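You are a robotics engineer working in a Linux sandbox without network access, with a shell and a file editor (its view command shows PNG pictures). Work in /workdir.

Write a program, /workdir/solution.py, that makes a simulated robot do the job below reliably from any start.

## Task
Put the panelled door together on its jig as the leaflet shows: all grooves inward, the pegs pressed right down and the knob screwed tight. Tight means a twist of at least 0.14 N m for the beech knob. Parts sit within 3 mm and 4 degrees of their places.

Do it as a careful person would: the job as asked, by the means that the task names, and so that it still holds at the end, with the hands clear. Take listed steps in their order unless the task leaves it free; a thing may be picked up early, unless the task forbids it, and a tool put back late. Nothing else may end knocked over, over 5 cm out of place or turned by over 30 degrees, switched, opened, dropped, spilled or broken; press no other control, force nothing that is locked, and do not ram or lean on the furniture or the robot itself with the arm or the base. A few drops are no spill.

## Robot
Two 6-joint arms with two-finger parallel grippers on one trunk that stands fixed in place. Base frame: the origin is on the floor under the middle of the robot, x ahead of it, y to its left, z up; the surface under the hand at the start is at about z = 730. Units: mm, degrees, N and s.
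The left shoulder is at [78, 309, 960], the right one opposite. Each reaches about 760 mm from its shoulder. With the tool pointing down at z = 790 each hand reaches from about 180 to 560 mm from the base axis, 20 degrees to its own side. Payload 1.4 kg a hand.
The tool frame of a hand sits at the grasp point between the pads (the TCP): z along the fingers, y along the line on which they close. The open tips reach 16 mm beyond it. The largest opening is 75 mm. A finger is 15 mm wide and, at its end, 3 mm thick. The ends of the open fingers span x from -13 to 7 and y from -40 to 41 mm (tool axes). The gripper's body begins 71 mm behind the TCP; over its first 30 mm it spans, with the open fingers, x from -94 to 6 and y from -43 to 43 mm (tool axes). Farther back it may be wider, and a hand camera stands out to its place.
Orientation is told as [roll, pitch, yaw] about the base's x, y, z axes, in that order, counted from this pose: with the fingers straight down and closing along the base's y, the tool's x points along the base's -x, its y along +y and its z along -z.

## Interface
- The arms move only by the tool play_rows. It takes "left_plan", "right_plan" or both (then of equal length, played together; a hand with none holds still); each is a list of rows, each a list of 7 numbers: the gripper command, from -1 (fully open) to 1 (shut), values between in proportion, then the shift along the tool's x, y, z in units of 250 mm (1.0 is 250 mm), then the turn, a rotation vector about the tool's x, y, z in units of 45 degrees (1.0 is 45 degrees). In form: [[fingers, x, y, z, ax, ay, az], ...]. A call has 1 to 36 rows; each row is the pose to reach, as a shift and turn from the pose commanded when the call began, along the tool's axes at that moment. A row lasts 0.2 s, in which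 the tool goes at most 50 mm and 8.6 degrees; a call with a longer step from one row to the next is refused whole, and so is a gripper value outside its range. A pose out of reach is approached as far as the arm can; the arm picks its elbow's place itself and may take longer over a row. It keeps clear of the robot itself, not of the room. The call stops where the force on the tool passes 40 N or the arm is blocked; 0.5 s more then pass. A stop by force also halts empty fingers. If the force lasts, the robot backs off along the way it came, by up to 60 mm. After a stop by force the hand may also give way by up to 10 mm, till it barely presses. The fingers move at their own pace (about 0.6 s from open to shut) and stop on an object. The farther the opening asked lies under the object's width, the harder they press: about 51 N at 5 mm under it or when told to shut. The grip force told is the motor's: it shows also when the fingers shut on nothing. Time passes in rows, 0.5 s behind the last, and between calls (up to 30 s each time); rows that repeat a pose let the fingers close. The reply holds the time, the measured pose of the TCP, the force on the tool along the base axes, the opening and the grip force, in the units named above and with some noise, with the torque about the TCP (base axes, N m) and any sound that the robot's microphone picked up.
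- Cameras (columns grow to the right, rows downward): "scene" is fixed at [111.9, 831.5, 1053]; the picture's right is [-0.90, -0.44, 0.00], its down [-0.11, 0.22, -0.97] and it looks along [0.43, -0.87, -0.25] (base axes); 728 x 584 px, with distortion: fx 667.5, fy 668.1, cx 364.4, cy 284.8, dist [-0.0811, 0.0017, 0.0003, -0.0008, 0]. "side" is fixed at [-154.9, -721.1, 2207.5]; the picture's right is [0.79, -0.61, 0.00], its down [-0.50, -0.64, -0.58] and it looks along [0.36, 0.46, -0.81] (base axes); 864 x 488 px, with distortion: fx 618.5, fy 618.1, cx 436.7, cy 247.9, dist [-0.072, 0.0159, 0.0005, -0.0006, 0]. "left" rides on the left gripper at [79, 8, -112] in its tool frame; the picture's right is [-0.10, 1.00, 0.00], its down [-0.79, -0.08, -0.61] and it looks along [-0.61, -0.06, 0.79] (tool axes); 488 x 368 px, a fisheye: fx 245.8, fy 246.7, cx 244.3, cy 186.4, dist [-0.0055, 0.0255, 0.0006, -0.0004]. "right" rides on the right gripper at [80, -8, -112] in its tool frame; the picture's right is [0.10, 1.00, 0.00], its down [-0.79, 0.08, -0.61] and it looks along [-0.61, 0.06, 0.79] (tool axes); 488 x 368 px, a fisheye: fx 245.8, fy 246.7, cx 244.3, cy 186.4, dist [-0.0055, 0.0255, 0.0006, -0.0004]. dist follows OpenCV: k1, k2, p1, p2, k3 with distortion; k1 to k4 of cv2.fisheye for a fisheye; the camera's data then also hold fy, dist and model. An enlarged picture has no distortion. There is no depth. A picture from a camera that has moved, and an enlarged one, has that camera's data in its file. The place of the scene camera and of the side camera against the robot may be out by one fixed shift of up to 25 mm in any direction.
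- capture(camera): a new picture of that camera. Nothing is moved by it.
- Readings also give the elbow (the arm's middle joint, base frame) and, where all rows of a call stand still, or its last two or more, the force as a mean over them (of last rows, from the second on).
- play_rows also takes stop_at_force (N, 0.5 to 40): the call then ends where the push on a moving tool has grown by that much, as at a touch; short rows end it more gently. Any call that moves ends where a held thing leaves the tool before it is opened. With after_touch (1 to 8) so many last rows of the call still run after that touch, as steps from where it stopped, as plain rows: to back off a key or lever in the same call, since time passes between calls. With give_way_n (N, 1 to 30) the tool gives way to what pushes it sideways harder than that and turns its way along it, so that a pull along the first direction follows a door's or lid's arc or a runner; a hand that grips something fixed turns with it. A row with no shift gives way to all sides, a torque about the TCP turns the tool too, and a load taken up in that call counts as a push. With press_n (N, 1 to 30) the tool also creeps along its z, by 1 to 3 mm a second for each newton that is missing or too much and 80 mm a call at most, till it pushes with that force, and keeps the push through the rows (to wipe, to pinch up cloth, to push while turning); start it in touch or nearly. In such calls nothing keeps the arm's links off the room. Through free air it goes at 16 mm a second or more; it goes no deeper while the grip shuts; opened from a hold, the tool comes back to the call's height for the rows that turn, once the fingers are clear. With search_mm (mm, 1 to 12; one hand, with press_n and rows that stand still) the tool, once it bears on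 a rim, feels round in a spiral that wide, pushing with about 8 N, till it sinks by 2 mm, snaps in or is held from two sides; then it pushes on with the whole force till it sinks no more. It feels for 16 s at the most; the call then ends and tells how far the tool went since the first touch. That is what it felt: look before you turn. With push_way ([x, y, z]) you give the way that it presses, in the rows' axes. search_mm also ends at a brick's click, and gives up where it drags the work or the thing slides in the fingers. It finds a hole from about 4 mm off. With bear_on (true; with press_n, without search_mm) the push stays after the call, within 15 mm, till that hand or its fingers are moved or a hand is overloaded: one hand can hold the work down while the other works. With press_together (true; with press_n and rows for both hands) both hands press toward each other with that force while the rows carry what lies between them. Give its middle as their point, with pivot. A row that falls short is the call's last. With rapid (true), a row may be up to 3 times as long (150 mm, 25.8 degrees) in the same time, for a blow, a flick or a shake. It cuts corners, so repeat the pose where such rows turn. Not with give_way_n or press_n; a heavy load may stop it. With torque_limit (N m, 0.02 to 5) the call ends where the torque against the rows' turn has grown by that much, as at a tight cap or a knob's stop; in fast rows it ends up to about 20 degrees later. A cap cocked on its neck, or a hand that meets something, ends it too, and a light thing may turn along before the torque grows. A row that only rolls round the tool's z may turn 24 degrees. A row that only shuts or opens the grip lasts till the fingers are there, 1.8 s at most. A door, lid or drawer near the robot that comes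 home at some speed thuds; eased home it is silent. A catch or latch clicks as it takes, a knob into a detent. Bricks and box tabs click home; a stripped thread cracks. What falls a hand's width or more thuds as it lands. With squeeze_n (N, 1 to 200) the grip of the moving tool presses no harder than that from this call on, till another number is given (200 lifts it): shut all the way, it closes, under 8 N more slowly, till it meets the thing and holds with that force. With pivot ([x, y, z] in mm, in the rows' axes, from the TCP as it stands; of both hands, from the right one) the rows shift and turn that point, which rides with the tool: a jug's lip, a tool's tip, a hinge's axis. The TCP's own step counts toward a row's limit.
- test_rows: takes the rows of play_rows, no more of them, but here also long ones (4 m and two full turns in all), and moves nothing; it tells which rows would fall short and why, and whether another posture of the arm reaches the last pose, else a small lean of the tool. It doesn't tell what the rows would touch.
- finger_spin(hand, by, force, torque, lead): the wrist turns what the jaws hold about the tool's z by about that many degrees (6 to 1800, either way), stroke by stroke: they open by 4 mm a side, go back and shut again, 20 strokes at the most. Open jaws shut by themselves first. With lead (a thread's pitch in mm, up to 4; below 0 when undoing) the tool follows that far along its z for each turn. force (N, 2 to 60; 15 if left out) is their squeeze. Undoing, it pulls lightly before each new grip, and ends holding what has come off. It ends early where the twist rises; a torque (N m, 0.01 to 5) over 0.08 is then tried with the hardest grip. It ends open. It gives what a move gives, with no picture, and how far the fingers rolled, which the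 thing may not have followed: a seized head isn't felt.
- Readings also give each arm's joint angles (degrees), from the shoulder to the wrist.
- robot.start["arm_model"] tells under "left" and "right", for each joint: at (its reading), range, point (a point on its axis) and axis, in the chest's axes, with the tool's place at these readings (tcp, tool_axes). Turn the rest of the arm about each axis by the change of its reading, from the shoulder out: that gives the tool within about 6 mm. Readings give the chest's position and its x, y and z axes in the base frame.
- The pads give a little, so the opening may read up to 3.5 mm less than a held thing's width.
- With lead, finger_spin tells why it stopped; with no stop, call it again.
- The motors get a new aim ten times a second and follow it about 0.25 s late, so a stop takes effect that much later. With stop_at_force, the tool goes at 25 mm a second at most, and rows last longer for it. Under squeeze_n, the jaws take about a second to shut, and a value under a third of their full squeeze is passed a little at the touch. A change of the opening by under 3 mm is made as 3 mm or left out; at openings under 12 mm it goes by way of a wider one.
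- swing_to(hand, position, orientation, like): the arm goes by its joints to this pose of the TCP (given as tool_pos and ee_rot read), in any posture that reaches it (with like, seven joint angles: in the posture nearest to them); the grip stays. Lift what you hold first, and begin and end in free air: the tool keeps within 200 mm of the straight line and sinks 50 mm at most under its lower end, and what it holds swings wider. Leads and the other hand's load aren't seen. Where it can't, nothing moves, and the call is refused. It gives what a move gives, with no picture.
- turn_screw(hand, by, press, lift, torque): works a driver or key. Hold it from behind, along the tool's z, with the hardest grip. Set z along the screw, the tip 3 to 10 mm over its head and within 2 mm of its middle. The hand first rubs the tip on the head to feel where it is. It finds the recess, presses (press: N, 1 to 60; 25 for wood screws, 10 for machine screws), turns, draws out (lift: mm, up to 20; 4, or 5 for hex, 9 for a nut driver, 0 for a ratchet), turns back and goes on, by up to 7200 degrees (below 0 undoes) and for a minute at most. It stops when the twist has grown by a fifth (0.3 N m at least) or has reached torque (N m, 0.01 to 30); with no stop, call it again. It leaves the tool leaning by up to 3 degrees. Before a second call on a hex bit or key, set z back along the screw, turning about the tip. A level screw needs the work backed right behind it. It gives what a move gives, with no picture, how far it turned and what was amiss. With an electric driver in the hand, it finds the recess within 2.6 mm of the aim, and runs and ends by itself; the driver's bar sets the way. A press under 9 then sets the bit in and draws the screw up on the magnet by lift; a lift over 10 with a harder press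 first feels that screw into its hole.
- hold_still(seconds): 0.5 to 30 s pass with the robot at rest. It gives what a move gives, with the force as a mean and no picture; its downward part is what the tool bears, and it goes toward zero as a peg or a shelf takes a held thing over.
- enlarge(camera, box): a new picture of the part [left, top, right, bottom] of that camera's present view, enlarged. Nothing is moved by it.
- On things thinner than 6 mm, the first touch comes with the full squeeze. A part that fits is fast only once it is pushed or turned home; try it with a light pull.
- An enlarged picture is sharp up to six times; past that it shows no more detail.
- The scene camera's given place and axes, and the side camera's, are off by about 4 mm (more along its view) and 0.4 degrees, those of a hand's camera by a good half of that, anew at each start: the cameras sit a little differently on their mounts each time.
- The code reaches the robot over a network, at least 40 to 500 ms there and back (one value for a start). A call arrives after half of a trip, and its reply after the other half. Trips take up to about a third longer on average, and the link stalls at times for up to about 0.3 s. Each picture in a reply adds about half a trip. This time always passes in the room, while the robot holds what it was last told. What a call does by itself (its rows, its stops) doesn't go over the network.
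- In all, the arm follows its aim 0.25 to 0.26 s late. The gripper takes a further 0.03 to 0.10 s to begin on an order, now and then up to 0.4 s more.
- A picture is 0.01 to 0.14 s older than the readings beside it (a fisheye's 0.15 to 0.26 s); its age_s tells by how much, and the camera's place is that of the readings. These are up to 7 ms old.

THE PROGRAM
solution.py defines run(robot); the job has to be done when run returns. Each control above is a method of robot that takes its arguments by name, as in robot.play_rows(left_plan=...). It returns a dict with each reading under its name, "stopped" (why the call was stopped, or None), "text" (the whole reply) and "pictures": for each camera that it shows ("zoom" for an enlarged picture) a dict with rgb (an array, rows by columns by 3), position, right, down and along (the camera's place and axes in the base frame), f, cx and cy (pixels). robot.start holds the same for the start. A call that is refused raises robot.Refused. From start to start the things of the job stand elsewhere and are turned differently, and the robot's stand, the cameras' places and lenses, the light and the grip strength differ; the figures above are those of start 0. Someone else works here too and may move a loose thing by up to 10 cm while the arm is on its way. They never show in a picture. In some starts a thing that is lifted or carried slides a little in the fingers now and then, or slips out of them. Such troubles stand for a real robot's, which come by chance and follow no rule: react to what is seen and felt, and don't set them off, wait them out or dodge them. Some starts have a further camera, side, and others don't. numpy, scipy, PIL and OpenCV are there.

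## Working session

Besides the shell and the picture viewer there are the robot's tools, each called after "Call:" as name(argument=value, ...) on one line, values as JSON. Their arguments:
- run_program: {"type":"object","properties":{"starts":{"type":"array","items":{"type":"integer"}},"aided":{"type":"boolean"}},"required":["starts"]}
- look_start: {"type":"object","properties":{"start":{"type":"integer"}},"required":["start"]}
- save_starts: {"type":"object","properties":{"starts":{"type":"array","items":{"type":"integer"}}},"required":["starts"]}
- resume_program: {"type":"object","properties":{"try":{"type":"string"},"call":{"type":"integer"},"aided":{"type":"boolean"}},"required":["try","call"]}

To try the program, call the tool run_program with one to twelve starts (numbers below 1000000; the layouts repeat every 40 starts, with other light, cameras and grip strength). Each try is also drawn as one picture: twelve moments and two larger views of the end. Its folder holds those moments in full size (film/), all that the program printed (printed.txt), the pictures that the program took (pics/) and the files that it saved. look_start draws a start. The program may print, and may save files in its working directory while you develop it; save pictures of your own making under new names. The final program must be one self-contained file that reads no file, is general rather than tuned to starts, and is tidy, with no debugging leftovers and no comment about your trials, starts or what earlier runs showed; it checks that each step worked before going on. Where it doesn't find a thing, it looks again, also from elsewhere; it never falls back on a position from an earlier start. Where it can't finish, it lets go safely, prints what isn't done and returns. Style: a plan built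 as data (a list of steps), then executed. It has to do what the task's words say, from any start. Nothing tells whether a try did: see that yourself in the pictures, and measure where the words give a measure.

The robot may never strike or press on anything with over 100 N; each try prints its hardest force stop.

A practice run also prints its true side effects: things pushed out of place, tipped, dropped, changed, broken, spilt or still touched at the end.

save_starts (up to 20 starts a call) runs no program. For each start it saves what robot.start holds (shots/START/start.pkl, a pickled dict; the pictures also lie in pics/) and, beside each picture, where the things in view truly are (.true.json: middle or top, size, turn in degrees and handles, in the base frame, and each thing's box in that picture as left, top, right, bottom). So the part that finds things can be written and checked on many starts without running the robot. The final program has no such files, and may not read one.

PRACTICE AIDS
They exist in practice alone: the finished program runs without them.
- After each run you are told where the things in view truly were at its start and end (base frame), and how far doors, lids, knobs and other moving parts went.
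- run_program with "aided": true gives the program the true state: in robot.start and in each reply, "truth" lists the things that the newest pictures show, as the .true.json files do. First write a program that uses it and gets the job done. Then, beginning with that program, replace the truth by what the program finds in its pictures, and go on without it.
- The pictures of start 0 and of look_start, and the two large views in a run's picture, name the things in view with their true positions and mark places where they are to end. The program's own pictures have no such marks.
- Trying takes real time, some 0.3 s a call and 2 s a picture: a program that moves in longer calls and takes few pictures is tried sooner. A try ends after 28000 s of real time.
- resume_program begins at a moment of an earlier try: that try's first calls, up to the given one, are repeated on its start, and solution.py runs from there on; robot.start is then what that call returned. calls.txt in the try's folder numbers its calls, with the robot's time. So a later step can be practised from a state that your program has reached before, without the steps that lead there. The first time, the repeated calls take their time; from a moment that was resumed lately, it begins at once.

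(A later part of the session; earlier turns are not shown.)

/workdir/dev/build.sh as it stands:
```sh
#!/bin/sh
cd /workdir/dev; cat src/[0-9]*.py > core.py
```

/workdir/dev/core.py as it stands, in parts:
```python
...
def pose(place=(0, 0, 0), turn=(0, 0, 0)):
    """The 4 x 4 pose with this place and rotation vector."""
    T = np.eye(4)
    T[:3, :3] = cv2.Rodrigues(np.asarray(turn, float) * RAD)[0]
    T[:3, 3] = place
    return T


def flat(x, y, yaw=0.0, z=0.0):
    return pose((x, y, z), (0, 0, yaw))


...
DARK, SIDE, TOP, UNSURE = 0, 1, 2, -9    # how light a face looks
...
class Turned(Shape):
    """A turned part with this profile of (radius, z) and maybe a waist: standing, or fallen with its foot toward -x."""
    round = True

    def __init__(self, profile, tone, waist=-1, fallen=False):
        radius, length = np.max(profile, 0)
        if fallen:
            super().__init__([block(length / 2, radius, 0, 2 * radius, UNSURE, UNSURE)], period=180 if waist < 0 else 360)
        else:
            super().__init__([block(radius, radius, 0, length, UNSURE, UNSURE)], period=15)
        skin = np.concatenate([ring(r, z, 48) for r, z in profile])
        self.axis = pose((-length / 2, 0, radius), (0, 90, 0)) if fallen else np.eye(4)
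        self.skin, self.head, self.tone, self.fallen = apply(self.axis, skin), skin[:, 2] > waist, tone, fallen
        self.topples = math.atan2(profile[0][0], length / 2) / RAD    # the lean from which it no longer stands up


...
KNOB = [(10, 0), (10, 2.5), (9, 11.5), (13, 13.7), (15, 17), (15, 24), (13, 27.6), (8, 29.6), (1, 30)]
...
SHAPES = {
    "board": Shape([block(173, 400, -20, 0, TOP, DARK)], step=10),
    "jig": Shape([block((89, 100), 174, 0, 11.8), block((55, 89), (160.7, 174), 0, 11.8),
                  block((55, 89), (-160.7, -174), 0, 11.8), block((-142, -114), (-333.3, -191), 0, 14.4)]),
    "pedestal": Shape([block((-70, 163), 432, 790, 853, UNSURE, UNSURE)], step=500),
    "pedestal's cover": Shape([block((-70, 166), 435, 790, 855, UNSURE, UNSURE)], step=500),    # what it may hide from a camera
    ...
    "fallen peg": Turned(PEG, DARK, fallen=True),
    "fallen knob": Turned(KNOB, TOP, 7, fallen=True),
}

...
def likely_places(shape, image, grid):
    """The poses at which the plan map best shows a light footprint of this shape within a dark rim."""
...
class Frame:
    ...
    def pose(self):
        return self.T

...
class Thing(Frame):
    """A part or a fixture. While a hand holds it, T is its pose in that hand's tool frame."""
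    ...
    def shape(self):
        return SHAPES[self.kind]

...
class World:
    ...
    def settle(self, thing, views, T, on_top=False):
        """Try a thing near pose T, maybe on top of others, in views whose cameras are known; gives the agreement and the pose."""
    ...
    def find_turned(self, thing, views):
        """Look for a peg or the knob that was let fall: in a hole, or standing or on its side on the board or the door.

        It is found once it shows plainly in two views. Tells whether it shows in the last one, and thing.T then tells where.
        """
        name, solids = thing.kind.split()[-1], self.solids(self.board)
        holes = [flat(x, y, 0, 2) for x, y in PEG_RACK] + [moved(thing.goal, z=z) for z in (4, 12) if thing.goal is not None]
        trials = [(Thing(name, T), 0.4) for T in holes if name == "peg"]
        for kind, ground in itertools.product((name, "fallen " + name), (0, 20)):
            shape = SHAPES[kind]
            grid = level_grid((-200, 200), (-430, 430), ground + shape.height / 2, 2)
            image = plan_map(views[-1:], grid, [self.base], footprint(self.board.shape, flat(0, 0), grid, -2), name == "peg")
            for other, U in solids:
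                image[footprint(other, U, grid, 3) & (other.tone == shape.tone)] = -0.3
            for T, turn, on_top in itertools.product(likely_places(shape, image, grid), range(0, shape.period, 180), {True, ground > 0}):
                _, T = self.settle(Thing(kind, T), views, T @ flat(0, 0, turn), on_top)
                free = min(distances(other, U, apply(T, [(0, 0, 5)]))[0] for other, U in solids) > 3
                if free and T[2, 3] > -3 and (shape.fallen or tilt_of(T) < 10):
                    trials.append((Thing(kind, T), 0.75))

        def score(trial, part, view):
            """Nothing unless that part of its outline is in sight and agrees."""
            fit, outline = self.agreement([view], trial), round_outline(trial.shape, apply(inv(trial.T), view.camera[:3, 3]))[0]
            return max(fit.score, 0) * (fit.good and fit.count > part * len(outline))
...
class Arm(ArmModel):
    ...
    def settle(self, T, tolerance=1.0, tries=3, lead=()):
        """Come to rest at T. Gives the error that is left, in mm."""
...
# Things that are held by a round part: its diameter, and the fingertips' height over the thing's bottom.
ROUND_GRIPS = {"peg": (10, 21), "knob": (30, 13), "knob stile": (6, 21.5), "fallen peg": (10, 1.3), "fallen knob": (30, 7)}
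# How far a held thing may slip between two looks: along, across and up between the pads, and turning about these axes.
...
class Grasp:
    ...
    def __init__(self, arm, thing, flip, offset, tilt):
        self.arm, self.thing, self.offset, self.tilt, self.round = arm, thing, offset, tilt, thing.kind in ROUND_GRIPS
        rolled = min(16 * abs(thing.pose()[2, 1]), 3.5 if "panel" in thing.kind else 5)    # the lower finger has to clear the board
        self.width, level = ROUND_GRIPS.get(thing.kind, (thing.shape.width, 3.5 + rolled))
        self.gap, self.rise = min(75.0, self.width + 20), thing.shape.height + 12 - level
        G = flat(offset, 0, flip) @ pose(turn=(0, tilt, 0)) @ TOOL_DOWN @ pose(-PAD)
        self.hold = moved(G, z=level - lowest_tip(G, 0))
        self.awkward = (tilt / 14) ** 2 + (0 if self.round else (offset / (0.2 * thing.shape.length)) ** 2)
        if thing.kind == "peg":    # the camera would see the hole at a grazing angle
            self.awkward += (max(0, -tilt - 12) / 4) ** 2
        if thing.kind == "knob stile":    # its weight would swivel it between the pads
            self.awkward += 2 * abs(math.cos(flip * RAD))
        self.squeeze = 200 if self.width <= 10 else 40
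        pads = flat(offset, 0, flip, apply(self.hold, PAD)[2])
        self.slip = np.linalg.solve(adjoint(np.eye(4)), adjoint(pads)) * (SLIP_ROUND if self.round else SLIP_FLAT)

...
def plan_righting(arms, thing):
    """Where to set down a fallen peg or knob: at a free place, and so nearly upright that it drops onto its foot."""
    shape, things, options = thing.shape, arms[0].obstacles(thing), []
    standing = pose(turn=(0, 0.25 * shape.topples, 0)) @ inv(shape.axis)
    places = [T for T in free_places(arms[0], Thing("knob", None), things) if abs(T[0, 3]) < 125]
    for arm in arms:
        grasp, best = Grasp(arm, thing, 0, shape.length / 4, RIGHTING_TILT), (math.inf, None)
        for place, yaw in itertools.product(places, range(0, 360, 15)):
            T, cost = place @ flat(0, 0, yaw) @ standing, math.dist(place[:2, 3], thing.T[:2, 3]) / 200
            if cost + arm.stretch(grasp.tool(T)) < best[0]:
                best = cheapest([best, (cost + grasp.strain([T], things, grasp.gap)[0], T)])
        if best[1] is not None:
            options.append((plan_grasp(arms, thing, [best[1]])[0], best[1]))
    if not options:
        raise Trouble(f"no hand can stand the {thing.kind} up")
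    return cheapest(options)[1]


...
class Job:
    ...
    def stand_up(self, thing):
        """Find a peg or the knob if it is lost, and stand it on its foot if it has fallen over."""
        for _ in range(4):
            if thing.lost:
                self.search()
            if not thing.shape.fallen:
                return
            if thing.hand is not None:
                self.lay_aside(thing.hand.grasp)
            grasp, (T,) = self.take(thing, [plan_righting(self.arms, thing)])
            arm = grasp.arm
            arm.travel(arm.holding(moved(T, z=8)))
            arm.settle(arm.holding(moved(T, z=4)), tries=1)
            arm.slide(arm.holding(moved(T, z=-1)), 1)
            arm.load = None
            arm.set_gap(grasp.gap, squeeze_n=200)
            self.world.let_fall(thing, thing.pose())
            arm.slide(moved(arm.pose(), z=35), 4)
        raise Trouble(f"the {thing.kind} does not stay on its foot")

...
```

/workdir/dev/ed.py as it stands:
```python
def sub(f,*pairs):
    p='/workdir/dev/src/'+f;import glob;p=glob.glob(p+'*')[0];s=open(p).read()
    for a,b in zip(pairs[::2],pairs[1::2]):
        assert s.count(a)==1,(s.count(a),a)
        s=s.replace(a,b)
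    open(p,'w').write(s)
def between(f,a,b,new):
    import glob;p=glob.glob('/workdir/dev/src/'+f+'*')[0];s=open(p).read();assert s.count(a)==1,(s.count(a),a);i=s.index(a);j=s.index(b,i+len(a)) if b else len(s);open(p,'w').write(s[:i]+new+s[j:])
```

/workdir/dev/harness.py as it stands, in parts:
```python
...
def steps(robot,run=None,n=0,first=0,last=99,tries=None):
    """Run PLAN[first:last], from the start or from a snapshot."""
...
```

```bash
cd /workdir; mkdir -p dev/bak/k; cp dev/src/*.py dev/bak/k/; cat > /tmp/e1.py <<'E'
import sys;sys.path.insert(0,'/workdir/dev')
from ed import *
sub('2','''step=10),
    "jig"''','''step=10),
    "jig"''',
'''    "fallen knob": Turned(KNOB, TOP, 7, fallen=True),
''','',
''', period=180 if waist < 0 else 360)''',''')''',
'''standing, or fallen with its foot toward -x."""''','''standing, or fallen along x."""''')
sub('6',''', "fallen knob": (30, 7)}''','}',
'''        self.gap, self.rise = min(75.0''','''        if thing.shape.fallen and thing.pose()[2, 3] > 12:    # on the door, the fingers have to clear its frame
            level = np.clip(21.5 - thing.pose()[2, 3], level, 3.5)
        self.gap, self.rise = min(75.0''',
'''Where to set down a fallen peg or knob:''','''Where to set down a fallen peg:''')
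sub('4','''        for kind, ground in itertools.product((name, "fallen " + name), (0, 20)):''','''        for kind, ground in itertools.product([kind for kind in SHAPES if kind.endswith(name)], (0, 20)):''',
'''            for T, turn, on_top in itertools.product(likely_places(shape, image, grid), range(0, shape.period, 180), {True, ground > 0}):
                _, T = self.settle(Thing(kind, T), views, T @ flat(0, 0, turn), on_top)''','''            for T, on_top in itertools.product(likely_places(shape, image, grid), {True, ground > 0}):
                _, T = self.settle(Thing(kind, T), views, T, on_top)''')
sub('7','''"""Find a peg or the knob if it is lost, and stand it on its foot if it has fallen over."""''','''"""Find a peg or the knob if it is lost, and stand a peg on its foot if it has fallen over."""''')
E
python3 /tmp/e1.py; sh dev/build.sh; cat > solution.py <<'E'
import sys;sys.path.insert(0,'/workdir/dev')
from harness import *
def run(robot): steps(robot,tries=8)
E
OMP_NUM_THREADS=1 python3 -c "
import sys;sys.path.insert(0,'dev')
import core;print(len(core.SHAPES))"
```

```text
15
```

Call:
run_program(starts=[305,308,309,310,311,313,315,319,317,303,318,280])

```text
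start 305: the program ran to its end; ended at 1557 s after 683 calls; force stops 0; side effects: none; picture: runs/054_start305/film.png
truly, at the start (base frame, mm): knob stile middle [582.0, 105.0, 766.0], turned -90.0 degrees; end rail middle [497.0, 327.0, 760.0], turned -90.0 degrees; end rail middle [497.0, 467.0, 760.0], turned -90.0 degrees; middle rail middle [497.0, 397.0, 760.0], turned -90.0 degrees; long muntin middle [359.0, 395.0, 760.0], turned -90.0 degrees; short muntin middle [297.0, 375.0, 760.0], turned -90.0 degrees; long panel middle [563.0, -180.0, 759.0], turned -90.0 degrees; short panel middle [387.0, -127.0, 759.0], turned -90.0 degrees; long panel middle [476.0, -180.0, 759.0], turned -90.0 degrees; short panel middle [387.0, -244.0, 759.0], turned -90.0 degrees; walnut peg middle [307.0, -100.0, 769.0], turned -90.0 degrees; walnut peg middle [307.0, -138.0, 769.0], turned -90.0 degrees; walnut peg middle [307.0, -176.0, 769.0], turned -90.0 degrees; walnut peg middle [307.0, -214.0, 769.0], turned -90.0 degrees; beech knob middle [307.0, -267.0, 765.0], turned -90.0 degrees; door jig board middle [435.0, 105.0, 747.0], turned -90.0 degrees
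truly, at the end (base frame, mm): knob stile middle [342.0, 106.0, 766.0], turned -90.0 degrees; end rail middle [423.0, -35.0, 760.0], turned -90.0 degrees; end rail middle [424.0, 245.0, 760.0], turned 90.0 degrees; middle rail middle [424.0, 131.0, 760.0], turned -90.0 degrees; long muntin middle [424.0, 49.0, 760.0], turned 90.0 degrees; short muntin middle [424.0, 187.0, 760.0], turned 90.0 degrees; long panel middle [385.0, 49.0, 759.0], turned 89.0 degrees; short panel middle [463.0, 187.0, 759.0], turned -90.0 degrees; long panel middle [462.0, 49.0, 759.0], turned 90.0 degrees; short panel middle [386.0, 187.0, 759.0], turned 90.0 degrees; walnut peg middle [346.0, 244.0, 770.0], turned -150.0 degrees; walnut peg middle [502.0, 243.0, 770.0], turned 151.0 degrees; walnut peg middle [502.0, -33.0, 770.0], turned 169.0 degrees; walnut peg middle [345.0, -32.0, 770.0], turned -59.0 degrees; beech knob middle [342.0, 132.0, 785.0], turned -151.0 degrees; door jig board middle [435.0, 105.0, 747.0], turned -90.0 degrees
[675 1533s] The knob is tight: the wrist reads 0.39 N m.
real 2240 s 0@0 1@0 2@13 3@40 4@63 5@105 6@148 7@199 8@239 9@280 10@332 11@389 12@446 13@469 14@493 15@527 16@561 17@581 18@676 19@678

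start 308: the program ran to its end; ended at 141 s after 20 calls; force stops 0; side effects: none; picture: runs/054_start308/film.png
truly, at the start (base frame, mm): knob stile middle [582.0, 5.0, 766.0], turned -90.0 degrees; end rail middle [497.0, 227.0, 760.0], turned -90.0 degrees; end rail middle [497.0, 367.0, 760.0], turned -90.0 degrees; middle rail middle [497.0, 297.0, 760.0], turned -90.0 degrees; long muntin middle [359.0, 295.0, 760.0], turned -90.0 degrees; short muntin middle [297.0, 275.0, 760.0], turned -90.0 degrees; long panel middle [563.0, -280.0, 759.0], turned -90.0 degrees; short panel middle [387.0, -227.0, 759.0], turned -90.0 degrees; long panel middle [476.0, -280.0, 759.0], turned -90.0 degrees; short panel middle [387.0, -344.0, 759.0], turned -90.0 degrees; walnut peg middle [307.0, -200.0, 769.0], turned -90.0 degrees; walnut peg middle [307.0, -238.0, 769.0], turned -90.0 degrees; walnut peg middle [307.0, -276.0, 769.0], turned -90.0 degrees; walnut peg middle [307.0, -314.0, 769.0], turned -90.0 degrees; beech knob middle [307.0, -367.0, 765.0], turned -90.0 degrees; door jig board middle [435.0, 5.0, 747.0], turned -90.0 degrees
truly, at the end (base frame, mm): knob stile middle [582.0, 5.0, 766.0], turned -90.0 degrees; end rail middle [474.0, 248.0, 760.0], turned -91.0 degrees; end rail middle [497.0, 367.0, 760.0], turned -90.0 degrees; middle rail middle [497.0, 297.0, 760.0], turned -90.0 degrees; long muntin middle [359.0, 295.0, 760.0], turned -90.0 degrees; short muntin middle [297.0, 275.0, 760.0], turned -90.0 degrees; long panel middle [563.0, -280.0, 759.0], turned -90.0 degrees; short panel middle [387.0, -227.0, 759.0], turned -90.0 degrees; long panel middle [476.0, -280.0, 759.0], turned -90.0 degrees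; short panel middle [387.0, -344.0, 759.0], turned -90.0 degrees; walnut peg middle [307.0, -200.0, 769.0], turned -90.0 degrees; walnut peg middle [307.0, -238.0, 769.0], turned -90.0 degrees; walnut peg middle [307.0, -276.0, 769.0], turned -90.0 degrees; walnut peg middle [307.0, -314.0, 769.0], turned -90.0 degrees; beech knob middle [307.0, -367.0, 765.0], turned -90.0 degrees
[19 105s] right end rail: no hand can take the end rail to its place. Trying again.
[19 105s] right end rail: no hand can take the end rail to its place. Trying again.
[19 105s] right end rail: no hand can take the end rail to its place. Trying again.
[19 105s] right end rail: no hand can take the end rail to its place. Trying again.
[19 105s] right end rail: no hand can take the end rail to its place. Trying again.
[19 105s] right end rail: no hand can take the end rail to its place. Trying again.
[19 105s] right end rail: no hand can take the end rail to its place. Trying again.
[19 105s] TROUBLE no hand can take the end rail to its place
real 324 s 0@0 1@0

start 309: the program ran to its end; ended at 1783 s after 708 calls; force stops 0; side effects: none; picture: runs/054_start309/film.png
truly, at the start (base frame, mm): knob stile middle [582.0, 55.0, 766.0], turned -90.0 degrees; end rail middle [497.0, 277.0, 760.0], turned -90.0 degrees; end rail middle [497.0, 417.0, 760.0], turned -90.0 degrees; middle rail middle [497.0, 347.0, 760.0], turned -90.0 degrees; long muntin middle [359.0, 345.0, 760.0], turned -90.0 degrees; short muntin middle [297.0, 325.0, 760.0], turned -90.0 degrees; long panel middle [563.0, -230.0, 759.0], turned -90.0 degrees; short panel middle [387.0, -177.0, 759.0], turned -90.0 degrees; long panel middle [476.0, -230.0, 759.0], turned -90.0 degrees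; short panel middle [387.0, -294.0, 759.0], turned -90.0 degrees; walnut peg middle [307.0, -150.0, 769.0], turned -90.0 degrees; walnut peg middle [307.0, -188.0, 769.0], turned -90.0 degrees; walnut peg middle [307.0, -226.0, 769.0], turned -90.0 degrees; walnut peg middle [307.0, -264.0, 769.0], turned -90.0 degrees; beech knob middle [307.0, -317.0, 765.0], turned -90.0 degrees; door jig board middle [435.0, 55.0, 747.0], turned -90.0 degrees
truly, at the end (base frame, mm): knob stile middle [343.0, 55.0, 766.0], turned -90.0 degrees; end rail middle [423.0, -85.0, 760.0], turned -90.0 degrees; end rail middle [424.0, 195.0, 760.0], turned 90.0 degrees; middle rail middle [424.0, 81.0, 760.0], turned -90.0 degrees; long muntin middle [424.0, -1.0, 760.0], turned 90.0 degrees; short muntin middle [424.0, 137.0, 760.0], turned 90.0 degrees; long panel middle [386.0, -1.0, 759.0], turned 89.0 degrees; short panel middle [462.0, 137.0, 759.0], turned -90.0 degrees; long panel middle [462.0, -1.0, 759.0], turned -90.0 degrees; short panel middle [386.0, 137.0, 759.0], turned 90.0 degrees; walnut peg middle [346.0, 193.0, 770.0], turned 61.0 degrees; walnut peg middle [502.0, 193.0, 770.0], turned -29.0 degrees; walnut peg middle [346.0, -83.0, 770.0], turned -75.0 degrees; walnut peg middle [502.0, -83.0, 770.0], turned 27.0 degrees; beech knob middle [343.0, 81.0, 785.0], turned -129.0 degrees
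[181 485s]   !! play_rows stopped in row 7 (right hand): the held thing left the tool None
[182 487s] first long panel: the long panel slipped out of the fingers. Trying again.
[368 933s]   !! play_rows stopped in row 9 (right hand): the held thing left the tool None
[369 935s] second long panel: the long panel slipped out of the fingers. Trying again.
[698 1748s] The knob is tight: the wrist reads 0.25 N m.
real 2381 s 0@0 1@0 2@14 3@41 4@67 5@110 6@172 7@245 8@284 9@323 10@359 11@418 12@455 13@490 14@525 15@551 16@585 17@604 18@699 19@701

start 310: the program ran to its end; ended at 1465 s after 637 calls; force stops 0; side effects: none; picture: runs/054_start310/film.png
truly, at the start (base frame, mm): knob stile middle [532.0, 105.0, 766.0], turned -90.0 degrees; end rail middle [447.0, 327.0, 760.0], turned -90.0 degrees; end rail middle [447.0, 467.0, 760.0], turned -90.0 degrees; middle rail middle [447.0, 397.0, 760.0], turned -90.0 degrees; long muntin middle [309.0, 395.0, 760.0], turned -90.0 degrees; short muntin middle [247.0, 375.0, 760.0], turned -90.0 degrees; long panel middle [513.0, -180.0, 759.0], turned -90.0 degrees; short panel middle [337.0, -127.0, 759.0], turned -90.0 degrees; long panel middle [426.0, -180.0, 759.0], turned -90.0 degrees; short panel middle [337.0, -244.0, 759.0], turned -90.0 degrees; walnut peg middle [257.0, -100.0, 769.0], turned -90.0 degrees; walnut peg middle [257.0, -138.0, 769.0], turned -90.0 degrees; walnut peg middle [257.0, -176.0, 769.0], turned -90.0 degrees; walnut peg middle [257.0, -214.0, 769.0], turned -90.0 degrees; beech knob middle [257.0, -267.0, 765.0], turned -90.0 degrees; door jig board middle [385.0, 105.0, 747.0], turned -90.0 degrees
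truly, at the end (base frame, mm): knob stile middle [292.0, 105.0, 766.0], turned -90.0 degrees; end rail middle [373.0, -35.0, 760.0], turned -90.0 degrees; end rail middle [374.0, 245.0, 760.0], turned 90.0 degrees; middle rail middle [374.0, 131.0, 760.0], turned -90.0 degrees; long muntin middle [373.0, 49.0, 760.0], turned 90.0 degrees; short muntin middle [374.0, 187.0, 760.0], turned -90.0 degrees; long panel middle [335.0, 49.0, 759.0], turned -90.0 degrees; short panel middle [412.0, 186.0, 759.0], turned -90.0 degrees; long panel middle [412.0, 48.0, 759.0], turned -90.0 degrees; short panel middle [336.0, 187.0, 759.0], turned -90.0 degrees; walnut peg middle [296.0, 243.0, 770.0], turned -105.0 degrees; walnut peg middle [452.0, 242.0, 770.0], turned -150.0 degrees; walnut peg middle [451.0, -34.0, 770.0], turned 15.0 degrees; walnut peg middle [295.0, -33.0, 770.0], turned -76.0 degrees; beech knob middle [292.0, 131.0, 785.0], turned -142.0 degrees; door jig board middle [385.0, 105.0, 747.0], turned -90.0 degrees
[629 1442s] The knob is tight: the wrist reads 0.24 N m.
real 2106 s 0@0 1@0 2@12 3@36 4@60 5@106 6@148 7@193 8@234 9@280 10@317 11@382 12@416 13@450 14@473 15@496 16@519 17@537 18@630 19@632

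start 311: the program ran to its end; ended at 1501 s after 665 calls; force stops 0; side effects: none; picture: runs/054_start311/film.png
truly, at the start (base frame, mm): knob stile middle [582.0, 105.0, 766.0], turned -90.0 degrees; end rail middle [497.0, 327.0, 760.0], turned -90.0 degrees; end rail middle [497.0, 467.0, 760.0], turned -90.0 degrees; middle rail middle [497.0, 397.0, 760.0], turned -90.0 degrees; long muntin middle [359.0, 395.0, 760.0], turned -90.0 degrees; short muntin middle [297.0, 375.0, 760.0], turned -90.0 degrees; long panel middle [563.0, -180.0, 759.0], turned -90.0 degrees; short panel middle [387.0, -127.0, 759.0], turned -90.0 degrees; long panel middle [476.0, -180.0, 759.0], turned -90.0 degrees; short panel middle [387.0, -244.0, 759.0], turned -90.0 degrees; walnut peg middle [307.0, -100.0, 769.0], turned -90.0 degrees; walnut peg middle [307.0, -138.0, 769.0], turned -90.0 degrees; walnut peg middle [307.0, -176.0, 769.0], turned -90.0 degrees; walnut peg middle [307.0, -214.0, 769.0], turned -90.0 degrees; beech knob middle [307.0, -267.0, 765.0], turned -90.0 degrees; door jig board middle [435.0, 105.0, 747.0], turned -90.0 degrees
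truly, at the end (base frame, mm): knob stile middle [343.0, 105.0, 766.0], turned -90.0 degrees; end rail middle [424.0, -35.0, 760.0], turned -90.0 degrees; end rail middle [424.0, 245.0, 760.0], turned 90.0 degrees; middle rail middle [424.0, 131.0, 760.0], turned -90.0 degrees; long muntin middle [424.0, 49.0, 760.0], turned 90.0 degrees; short muntin middle [424.0, 187.0, 760.0], turned 90.0 degrees; long panel middle [385.0, 49.0, 759.0], turned 90.0 degrees; short panel middle [462.0, 188.0, 759.0], turned -90.0 degrees; long panel middle [462.0, 49.0, 759.0], turned -90.0 degrees; short panel middle [385.0, 188.0, 759.0], turned 90.0 degrees; walnut peg middle [346.0, 243.0, 770.0], turned -135.0 degrees; walnut peg middle [502.0, 243.0, 770.0], turned -72.0 degrees; walnut peg middle [502.0, -33.0, 770.0], turned 30.0 degrees; walnut peg middle [345.0, -33.0, 770.0], turned -59.0 degrees; beech knob middle [343.0, 131.0, 785.0], turned 79.0 degrees; door jig board middle [435.0, 105.0, 747.0], turned -90.0 degrees
[9 22s] finding the jig: the jig was not found. Trying again.
[657 1479s] The knob is tight: the wrist reads 0.24 N m.
real 2163 s 0@0 1@18 2@29 3@54 4@78 5@121 6@167 7@212 8@253 9@292 10@349 11@385 12@430 13@464 14@498 15@522 16@545 17@566 18@658 19@660

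start 313: the program ran to its end; ended at 1958 s after 726 calls; force stops 0; side effects: none; picture: runs/054_start313/film.png
truly, at the start (base frame, mm): knob stile middle [632.0, 105.0, 766.0], turned -90.0 degrees; end rail middle [547.0, 327.0, 760.0], turned -90.0 degrees; end rail middle [547.0, 467.0, 760.0], turned -90.0 degrees; middle rail middle [547.0, 397.0, 760.0], turned -90.0 degrees; long muntin middle [409.0, 395.0, 760.0], turned -90.0 degrees; short muntin middle [347.0, 375.0, 760.0], turned -90.0 degrees; long panel middle [613.0, -180.0, 759.0], turned -90.0 degrees; short panel middle [437.0, -127.0, 759.0], turned -90.0 degrees; long panel middle [526.0, -180.0, 759.0], turned -90.0 degrees; short panel middle [437.0, -244.0, 759.0], turned -90.0 degrees; walnut peg middle [357.0, -100.0, 769.0], turned -90.0 degrees; walnut peg middle [357.0, -138.0, 769.0], turned -90.0 degrees; walnut peg middle [357.0, -176.0, 769.0], turned -90.0 degrees; walnut peg middle [357.0, -214.0, 769.0], turned -90.0 degrees; beech knob middle [357.0, -267.0, 765.0], turned -90.0 degrees; door jig board middle [485.0, 105.0, 747.0], turned -90.0 degrees
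truly, at the end (base frame, mm): knob stile middle [392.0, 105.0, 766.0], turned -90.0 degrees; end rail middle [473.0, -35.0, 760.0], turned -90.0 degrees; end rail middle [474.0, 245.0, 760.0], turned 90.0 degrees; middle rail middle [474.0, 131.0, 760.0], turned -90.0 degrees; long muntin middle [474.0, 49.0, 760.0], turned 90.0 degrees; short muntin middle [474.0, 187.0, 760.0], turned 90.0 degrees; long panel middle [435.0, 49.0, 759.0], turned -90.0 degrees; short panel middle [512.0, 187.0, 759.0], turned 90.0 degrees; long panel middle [512.0, 49.0, 759.0], turned -90.0 degrees; short panel middle [436.0, 187.0, 759.0], turned 90.0 degrees; walnut peg middle [396.0, 243.0, 770.0], turned 54.0 degrees; walnut peg middle [552.0, 242.0, 770.0], turned -46.0 degrees; walnut peg middle [551.0, -34.0, 770.0], turned 165.0 degrees; walnut peg middle [394.0, -33.0, 770.0], turned -120.0 degrees; beech knob middle [392.0, 131.0, 785.0], turned -30.0 degrees
[185 524s]   !! play_rows stopped in row 10 (right hand): the held thing left the tool None
[186 526s] first long panel: the long panel slipped out of the fingers. Trying again.
[718 1927s] The knob is tight: the wrist reads 0.34 N m.
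real 2594 s 0@0 1@0 2@13 3@43 4@68 5@111 6@176 7@244 8@281 9@320 10@378 11@426 12@456 13@490 14@529 15@553 16@588 17@625 18@719 19@721

start 315: the program ran to its end; ended at 1642 s after 668 calls; force stops 0; side effects: none; picture: runs/054_start315/film.png
truly, at the start (base frame, mm): knob stile middle [532.0, 105.0, 766.0], turned -90.0 degrees; end rail middle [447.0, 327.0, 760.0], turned -90.0 degrees; end rail middle [447.0, 467.0, 760.0], turned -90.0 degrees; middle rail middle [447.0, 397.0, 760.0], turned -90.0 degrees; long muntin middle [309.0, 395.0, 760.0], turned -90.0 degrees; short muntin middle [247.0, 375.0, 760.0], turned -90.0 degrees; long panel middle [513.0, -180.0, 759.0], turned -90.0 degrees; short panel middle [337.0, -127.0, 759.0], turned -90.0 degrees; long panel middle [426.0, -180.0, 759.0], turned -90.0 degrees; short panel middle [337.0, -244.0, 759.0], turned -90.0 degrees; walnut peg middle [257.0, -100.0, 769.0], turned -90.0 degrees; walnut peg middle [257.0, -138.0, 769.0], turned -90.0 degrees; walnut peg middle [257.0, -176.0, 769.0], turned -90.0 degrees; walnut peg middle [257.0, -214.0, 769.0], turned -90.0 degrees; beech knob middle [257.0, -267.0, 765.0], turned -90.0 degrees; door jig board middle [385.0, 105.0, 747.0], turned -90.0 degrees
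truly, at the end (base frame, mm): knob stile middle [293.0, 105.0, 766.0], turned -90.0 degrees; end rail middle [374.0, -35.0, 760.0], turned -90.0 degrees; end rail middle [374.0, 245.0, 760.0], turned 90.0 degrees; middle rail middle [374.0, 131.0, 760.0], turned -90.0 degrees; long muntin middle [374.0, 49.0, 760.0], turned 90.0 degrees; short muntin middle [374.0, 187.0, 760.0], turned 90.0 degrees; long panel middle [336.0, 49.0, 759.0], turned -90.0 degrees; short panel middle [412.0, 187.0, 759.0], turned -90.0 degrees; long panel middle [412.0, 49.0, 759.0], turned -90.0 degrees; short panel middle [335.0, 187.0, 759.0], turned -90.0 degrees; walnut peg middle [296.0, 243.0, 770.0], turned -104.0 degrees; walnut peg middle [452.0, 243.0, 770.0], turned -136.0 degrees; walnut peg middle [452.0, -33.0, 770.0], turned 11.0 degrees; walnut peg middle [296.0, -33.0, 770.0], turned -76.0 degrees; beech knob middle [293.0, 131.0, 785.0], turned -147.0 degrees; door jig board middle [385.0, 105.0, 747.0], turned -90.0 degrees
[374 908s]   !! play_rows stopped in row 5 (left hand): the held thing left the tool None
[375 910s] knob stile: the knob stile slipped out of the fingers. Trying again.
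[391 956s]   !! play_rows stopped in row 6 (left hand): the held thing left the tool None
[392 958s] knob stile: the knob stile slipped out of the fingers. Trying again.
[660 1617s] The knob is tight: the wrist reads 0.25 N m.
real 2305 s 0@0 1@0 2@12 3@39 4@62 5@103 6@151 7@205 8@245 9@284 10@321 11@354 12@426 13@459 14@491 15@516 16@549 17@568 18@661 19@663

start 319: the program ran to its end; ended at 1631 s after 642 calls; force stops 0; side effects: none; picture: runs/054_start319/film.png
truly, at the start (base frame, mm): knob stile middle [532.0, 105.0, 766.0], turned -90.0 degrees; end rail middle [447.0, 327.0, 760.0], turned -90.0 degrees; end rail middle [447.0, 467.0, 760.0], turned -90.0 degrees; middle rail middle [447.0, 397.0, 760.0], turned -90.0 degrees; long muntin middle [309.0, 395.0, 760.0], turned -90.0 degrees; short muntin middle [247.0, 375.0, 760.0], turned -90.0 degrees; long panel middle [513.0, -180.0, 759.0], turned -90.0 degrees; short panel middle [337.0, -127.0, 759.0], turned -90.0 degrees; long panel middle [426.0, -180.0, 759.0], turned -90.0 degrees; short panel middle [337.0, -244.0, 759.0], turned -90.0 degrees; walnut peg middle [257.0, -100.0, 769.0], turned -90.0 degrees; walnut peg middle [257.0, -138.0, 769.0], turned -90.0 degrees; walnut peg middle [257.0, -176.0, 769.0], turned -90.0 degrees; walnut peg middle [257.0, -214.0, 769.0], turned -90.0 degrees; beech knob middle [257.0, -267.0, 765.0], turned -90.0 degrees; door jig board middle [385.0, 105.0, 747.0], turned -90.0 degrees
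truly, at the end (base frame, mm): knob stile middle [292.0, 105.0, 766.0], turned -90.0 degrees; end rail middle [374.0, -35.0, 760.0], turned -90.0 degrees; end rail middle [374.0, 245.0, 760.0], turned 90.0 degrees; middle rail middle [374.0, 131.0, 760.0], turned -90.0 degrees; long muntin middle [374.0, 49.0, 760.0], turned 90.0 degrees; short muntin middle [374.0, 187.0, 760.0], turned 90.0 degrees; long panel middle [336.0, 49.0, 759.0], turned 90.0 degrees; short panel middle [412.0, 187.0, 759.0], turned -90.0 degrees; long panel middle [412.0, 48.0, 759.0], turned -90.0 degrees; short panel middle [335.0, 187.0, 759.0], turned -90.0 degrees; walnut peg middle [295.0, 243.0, 770.0], turned -103.0 degrees; walnut peg middle [452.0, 242.0, 770.0], turned -150.0 degrees; walnut peg middle [296.0, -33.0, 770.0], turned -76.0 degrees; walnut peg middle [452.0, -34.0, 770.0], turned -177.0 degrees; beech knob middle [292.0, 131.0, 785.0], turned -127.0 degrees; door jig board middle [385.0, 105.0, 747.0], turned -90.0 degrees
[634 1605s] The knob is tight: the wrist reads 0.25 N m.
real 2344 s 0@0 1@0 2@12 3@37 4@64 5@106 6@149 7@195 8@235 9@271 10@306 11@344 12@380 13@416 14@449 15@485 16@521 17@541 18@635 19@637

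start 317: the program ran to its end; ended at 1670 s after 717 calls; force stops 0; side effects: none; picture: runs/054_start317/film.png
truly, at the start (base frame, mm): knob stile middle [532.0, -45.0, 766.0], turned -90.0 degrees; end rail middle [447.0, 177.0, 760.0], turned -90.0 degrees; end rail middle [447.0, 317.0, 760.0], turned -90.0 degrees; middle rail middle [447.0, 247.0, 760.0], turned -90.0 degrees; long muntin middle [309.0, 245.0, 760.0], turned -90.0 degrees; short muntin middle [247.0, 225.0, 760.0], turned -90.0 degrees; long panel middle [513.0, -330.0, 759.0], turned -90.0 degrees; short panel middle [337.0, -277.0, 759.0], turned -90.0 degrees; long panel middle [426.0, -330.0, 759.0], turned -90.0 degrees; short panel middle [337.0, -394.0, 759.0], turned -90.0 degrees; walnut peg middle [257.0, -250.0, 769.0], turned -90.0 degrees; walnut peg middle [257.0, -288.0, 769.0], turned -90.0 degrees; walnut peg middle [257.0, -326.0, 769.0], turned -90.0 degrees; walnut peg middle [257.0, -364.0, 769.0], turned -90.0 degrees; beech knob middle [257.0, -417.0, 765.0], turned -90.0 degrees; door jig board middle [385.0, -45.0, 747.0], turned -90.0 degrees
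truly, at the end (base frame, mm): knob stile middle [292.0, -44.0, 766.0], turned -90.0 degrees; end rail middle [372.0, -185.0, 760.0], turned -91.0 degrees; end rail middle [374.0, 95.0, 760.0], turned 90.0 degrees; middle rail middle [373.0, -19.0, 760.0], turned -91.0 degrees; long muntin middle [374.0, -101.0, 760.0], turned -90.0 degrees; short muntin middle [374.0, 37.0, 760.0], turned -90.0 degrees; long panel middle [336.0, -101.0, 759.0], turned -90.0 degrees; short panel middle [336.0, 37.0, 759.0], turned -90.0 degrees; long panel middle [412.0, -101.0, 759.0], turned 90.0 degrees; short panel middle [412.0, 37.0, 759.0], turned 90.0 degrees; walnut peg middle [293.0, -182.0, 770.0], turned -76.0 degrees; walnut peg middle [296.0, 94.0, 770.0], turned -136.0 degrees; walnut peg middle [452.0, 92.0, 770.0], turned -151.0 degrees; walnut peg middle [451.0, -184.0, 770.0], turned -107.0 degrees; beech knob middle [292.0, -18.0, 785.0], turned -11.0 degrees
[417 966s] knob stile: the knob stile sticks. Trying again.
[669 1551s] The knob is tight: the wrist reads 0.24 N m.
real 2363 s 0@0 1@0 2@13 3@56 4@80 5@122 6@169 7@215 8@253 9@291 10@329 11@365 12@453 13@477 14@502 15@525 16@558 17@577 18@670 19@711

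start 303: the program ran to its end; ended at 1643 s after 703 calls; force stops 0; side effects: none; picture: runs/054_start303/film.png
truly, at the start (base frame, mm): knob stile middle [532.0, -45.0, 766.0], turned -90.0 degrees; end rail middle [447.0, 177.0, 760.0], turned -90.0 degrees; end rail middle [447.0, 317.0, 760.0], turned -90.0 degrees; middle rail middle [447.0, 247.0, 760.0], turned -90.0 degrees; long muntin middle [309.0, 245.0, 760.0], turned -90.0 degrees; short muntin middle [247.0, 225.0, 760.0], turned -90.0 degrees; long panel middle [513.0, -330.0, 759.0], turned -90.0 degrees; short panel middle [337.0, -277.0, 759.0], turned -90.0 degrees; long panel middle [426.0, -330.0, 759.0], turned -90.0 degrees; short panel middle [337.0, -394.0, 759.0], turned -90.0 degrees; walnut peg middle [257.0, -250.0, 769.0], turned -90.0 degrees; walnut peg middle [257.0, -288.0, 769.0], turned -90.0 degrees; walnut peg middle [257.0, -326.0, 769.0], turned -90.0 degrees; walnut peg middle [257.0, -364.0, 769.0], turned -90.0 degrees; beech knob middle [257.0, -417.0, 765.0], turned -90.0 degrees; door jig board middle [385.0, -45.0, 747.0], turned -90.0 degrees
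truly, at the end (base frame, mm): knob stile middle [292.0, -45.0, 766.0], turned -90.0 degrees; end rail middle [373.0, -185.0, 760.0], turned -90.0 degrees; end rail middle [374.0, 95.0, 760.0], turned 90.0 degrees; middle rail middle [373.0, -19.0, 760.0], turned -90.0 degrees; long muntin middle [374.0, -101.0, 760.0], turned -90.0 degrees; short muntin middle [374.0, 37.0, 760.0], turned -90.0 degrees; long panel middle [335.0, -101.0, 759.0], turned 90.0 degrees; short panel middle [336.0, 37.0, 759.0], turned -89.0 degrees; long panel middle [412.0, -101.0, 759.0], turned 90.0 degrees; short panel middle [412.0, 37.0, 759.0], turned 90.0 degrees; walnut peg middle [452.0, 93.0, 770.0], turned 59.0 degrees; walnut peg middle [451.0, -183.0, 770.0], turned -75.0 degrees; walnut peg middle [295.0, -183.0, 770.0], turned -60.0 degrees; walnut peg middle [296.0, 93.0, 770.0], turned 60.0 degrees; beech knob middle [292.0, -19.0, 785.0], turned 6.0 degrees
[180 447s]   !! play_rows stopped in row 19 (right hand): the held thing left the tool None
[181 448s] first long panel: the long panel slipped out of the fingers. Trying again.
[692 1606s] The knob is tight: the wrist reads 0.24 N m.
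real 2304 s 0@0 1@0 2@12 3@57 4@83 5@126 6@169 7@237 8@275 9@322 10@358 11@407 12@460 13@484 14@523 15@547 16@581 17@600 18@693 19@697

start 318: the program ran to its end; ended at 1432 s after 626 calls; force stops 0; side effects: none; picture: runs/054_start318/film.png
truly, at the start (base frame, mm): knob stile middle [532.0, 55.0, 766.0], turned -90.0 degrees; end rail middle [447.0, 277.0, 760.0], turned -90.0 degrees; end rail middle [447.0, 417.0, 760.0], turned -90.0 degrees; middle rail middle [447.0, 347.0, 760.0], turned -90.0 degrees; long muntin middle [309.0, 345.0, 760.0], turned -90.0 degrees; short muntin middle [247.0, 325.0, 760.0], turned -90.0 degrees; long panel middle [513.0, -230.0, 759.0], turned -90.0 degrees; short panel middle [337.0, -177.0, 759.0], turned -90.0 degrees; long panel middle [426.0, -230.0, 759.0], turned -90.0 degrees; short panel middle [337.0, -294.0, 759.0], turned -90.0 degrees; walnut peg middle [257.0, -150.0, 769.0], turned -90.0 degrees; walnut peg middle [257.0, -188.0, 769.0], turned -90.0 degrees; walnut peg middle [257.0, -226.0, 769.0], turned -90.0 degrees; walnut peg middle [257.0, -264.0, 769.0], turned -90.0 degrees; beech knob middle [257.0, -317.0, 765.0], turned -90.0 degrees; door jig board middle [385.0, 55.0, 747.0], turned -90.0 degrees
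truly, at the end (base frame, mm): knob stile middle [292.0, 55.0, 766.0], turned -90.0 degrees; end rail middle [374.0, -85.0, 760.0], turned -90.0 degrees; end rail middle [374.0, 195.0, 760.0], turned 90.0 degrees; middle rail middle [374.0, 81.0, 760.0], turned -90.0 degrees; long muntin middle [374.0, -1.0, 760.0], turned 90.0 degrees; short muntin middle [374.0, 138.0, 760.0], turned 90.0 degrees; long panel middle [335.0, -1.0, 759.0], turned -91.0 degrees; short panel middle [412.0, 138.0, 759.0], turned -90.0 degrees; long panel middle [412.0, -1.0, 759.0], turned -90.0 degrees; short panel middle [336.0, 137.0, 759.0], turned -90.0 degrees; walnut peg middle [295.0, 193.0, 770.0], turned -165.0 degrees; walnut peg middle [452.0, 193.0, 770.0], turned 150.0 degrees; walnut peg middle [296.0, -83.0, 770.0], turned -59.0 degrees; walnut peg middle [452.0, -83.0, 770.0], turned -143.0 degrees; beech knob middle [292.0, 81.0, 785.0], turned -103.0 degrees
[46 152s]   !! play_rows stopped in row 10 (left hand): the held thing left the tool None
[47 154s] middle rail: the middle rail slipped out of the fingers. Trying again.
[57 178s]   !! play_rows stopped in row 6 (left hand): the held thing left the tool None
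[58 180s] middle rail: the middle rail slipped out of the fingers. Trying again.
[616 1401s] The knob is tight: the wrist reads 0.26 N m.
real 2100 s 0@0 1@0 2@13 3@38 4@86 5@131 6@174 7@217 8@257 9@295 10@332 11@366 12@391 13@415 14@441 15@474 16@505 17@523 18@617 19@619

start 280: the program ran to its end; ended at 1758 s after 723 calls; force stops 0; side effects: none; picture: runs/054_start280/film.png
truly, at the start (base frame, mm): knob stile middle [632.0, 55.0, 766.0], turned -90.0 degrees; end rail middle [547.0, 277.0, 760.0], turned -90.0 degrees; end rail middle [547.0, 417.0, 760.0], turned -90.0 degrees; middle rail middle [547.0, 347.0, 760.0], turned -90.0 degrees; long muntin middle [409.0, 345.0, 760.0], turned -90.0 degrees; short muntin middle [347.0, 325.0, 760.0], turned -90.0 degrees; long panel middle [613.0, -230.0, 759.0], turned -90.0 degrees; short panel middle [437.0, -177.0, 759.0], turned -90.0 degrees; long panel middle [526.0, -230.0, 759.0], turned -90.0 degrees; short panel middle [437.0, -294.0, 759.0], turned -90.0 degrees; walnut peg middle [357.0, -150.0, 769.0], turned -90.0 degrees; walnut peg middle [357.0, -188.0, 769.0], turned -90.0 degrees; walnut peg middle [357.0, -226.0, 769.0], turned -90.0 degrees; walnut peg middle [357.0, -264.0, 769.0], turned -90.0 degrees; beech knob middle [357.0, -317.0, 765.0], turned -90.0 degrees
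truly, at the end (base frame, mm): knob stile middle [392.0, 56.0, 766.0], turned -90.0 degrees; end rail middle [473.0, -84.0, 760.0], turned -90.0 degrees; end rail middle [474.0, 195.0, 760.0], turned 90.0 degrees; middle rail middle [473.0, 82.0, 760.0], turned -90.0 degrees; long muntin middle [474.0, 0.0, 760.0], turned 90.0 degrees; short muntin middle [474.0, 138.0, 760.0], turned 90.0 degrees; long panel middle [436.0, 0.0, 759.0], turned 89.0 degrees; short panel middle [512.0, 137.0, 759.0], turned -90.0 degrees; long panel middle [512.0, -1.0, 759.0], turned -90.0 degrees; short panel middle [436.0, 138.0, 759.0], turned -90.0 degrees; walnut peg middle [395.0, 194.0, 770.0], turned 75.0 degrees; walnut peg middle [552.0, 193.0, 770.0], turned -30.0 degrees; walnut peg middle [395.0, -82.0, 770.0], turned -75.0 degrees; walnut peg middle [551.0, -83.0, 770.0], turned 178.0 degrees; beech knob middle [392.0, 82.0, 785.0], turned -147.0 degrees
[702 1696s] The knob is tight: the wrist reads 0.24 N m.
real 2390 s 0@0 1@0 2@30 3@57 4@81 5@125 6@187 7@230 8@268 9@305 10@340 11@391 12@440 13@477 14@512 15@546 16@592 17@610 18@703 19@716
```

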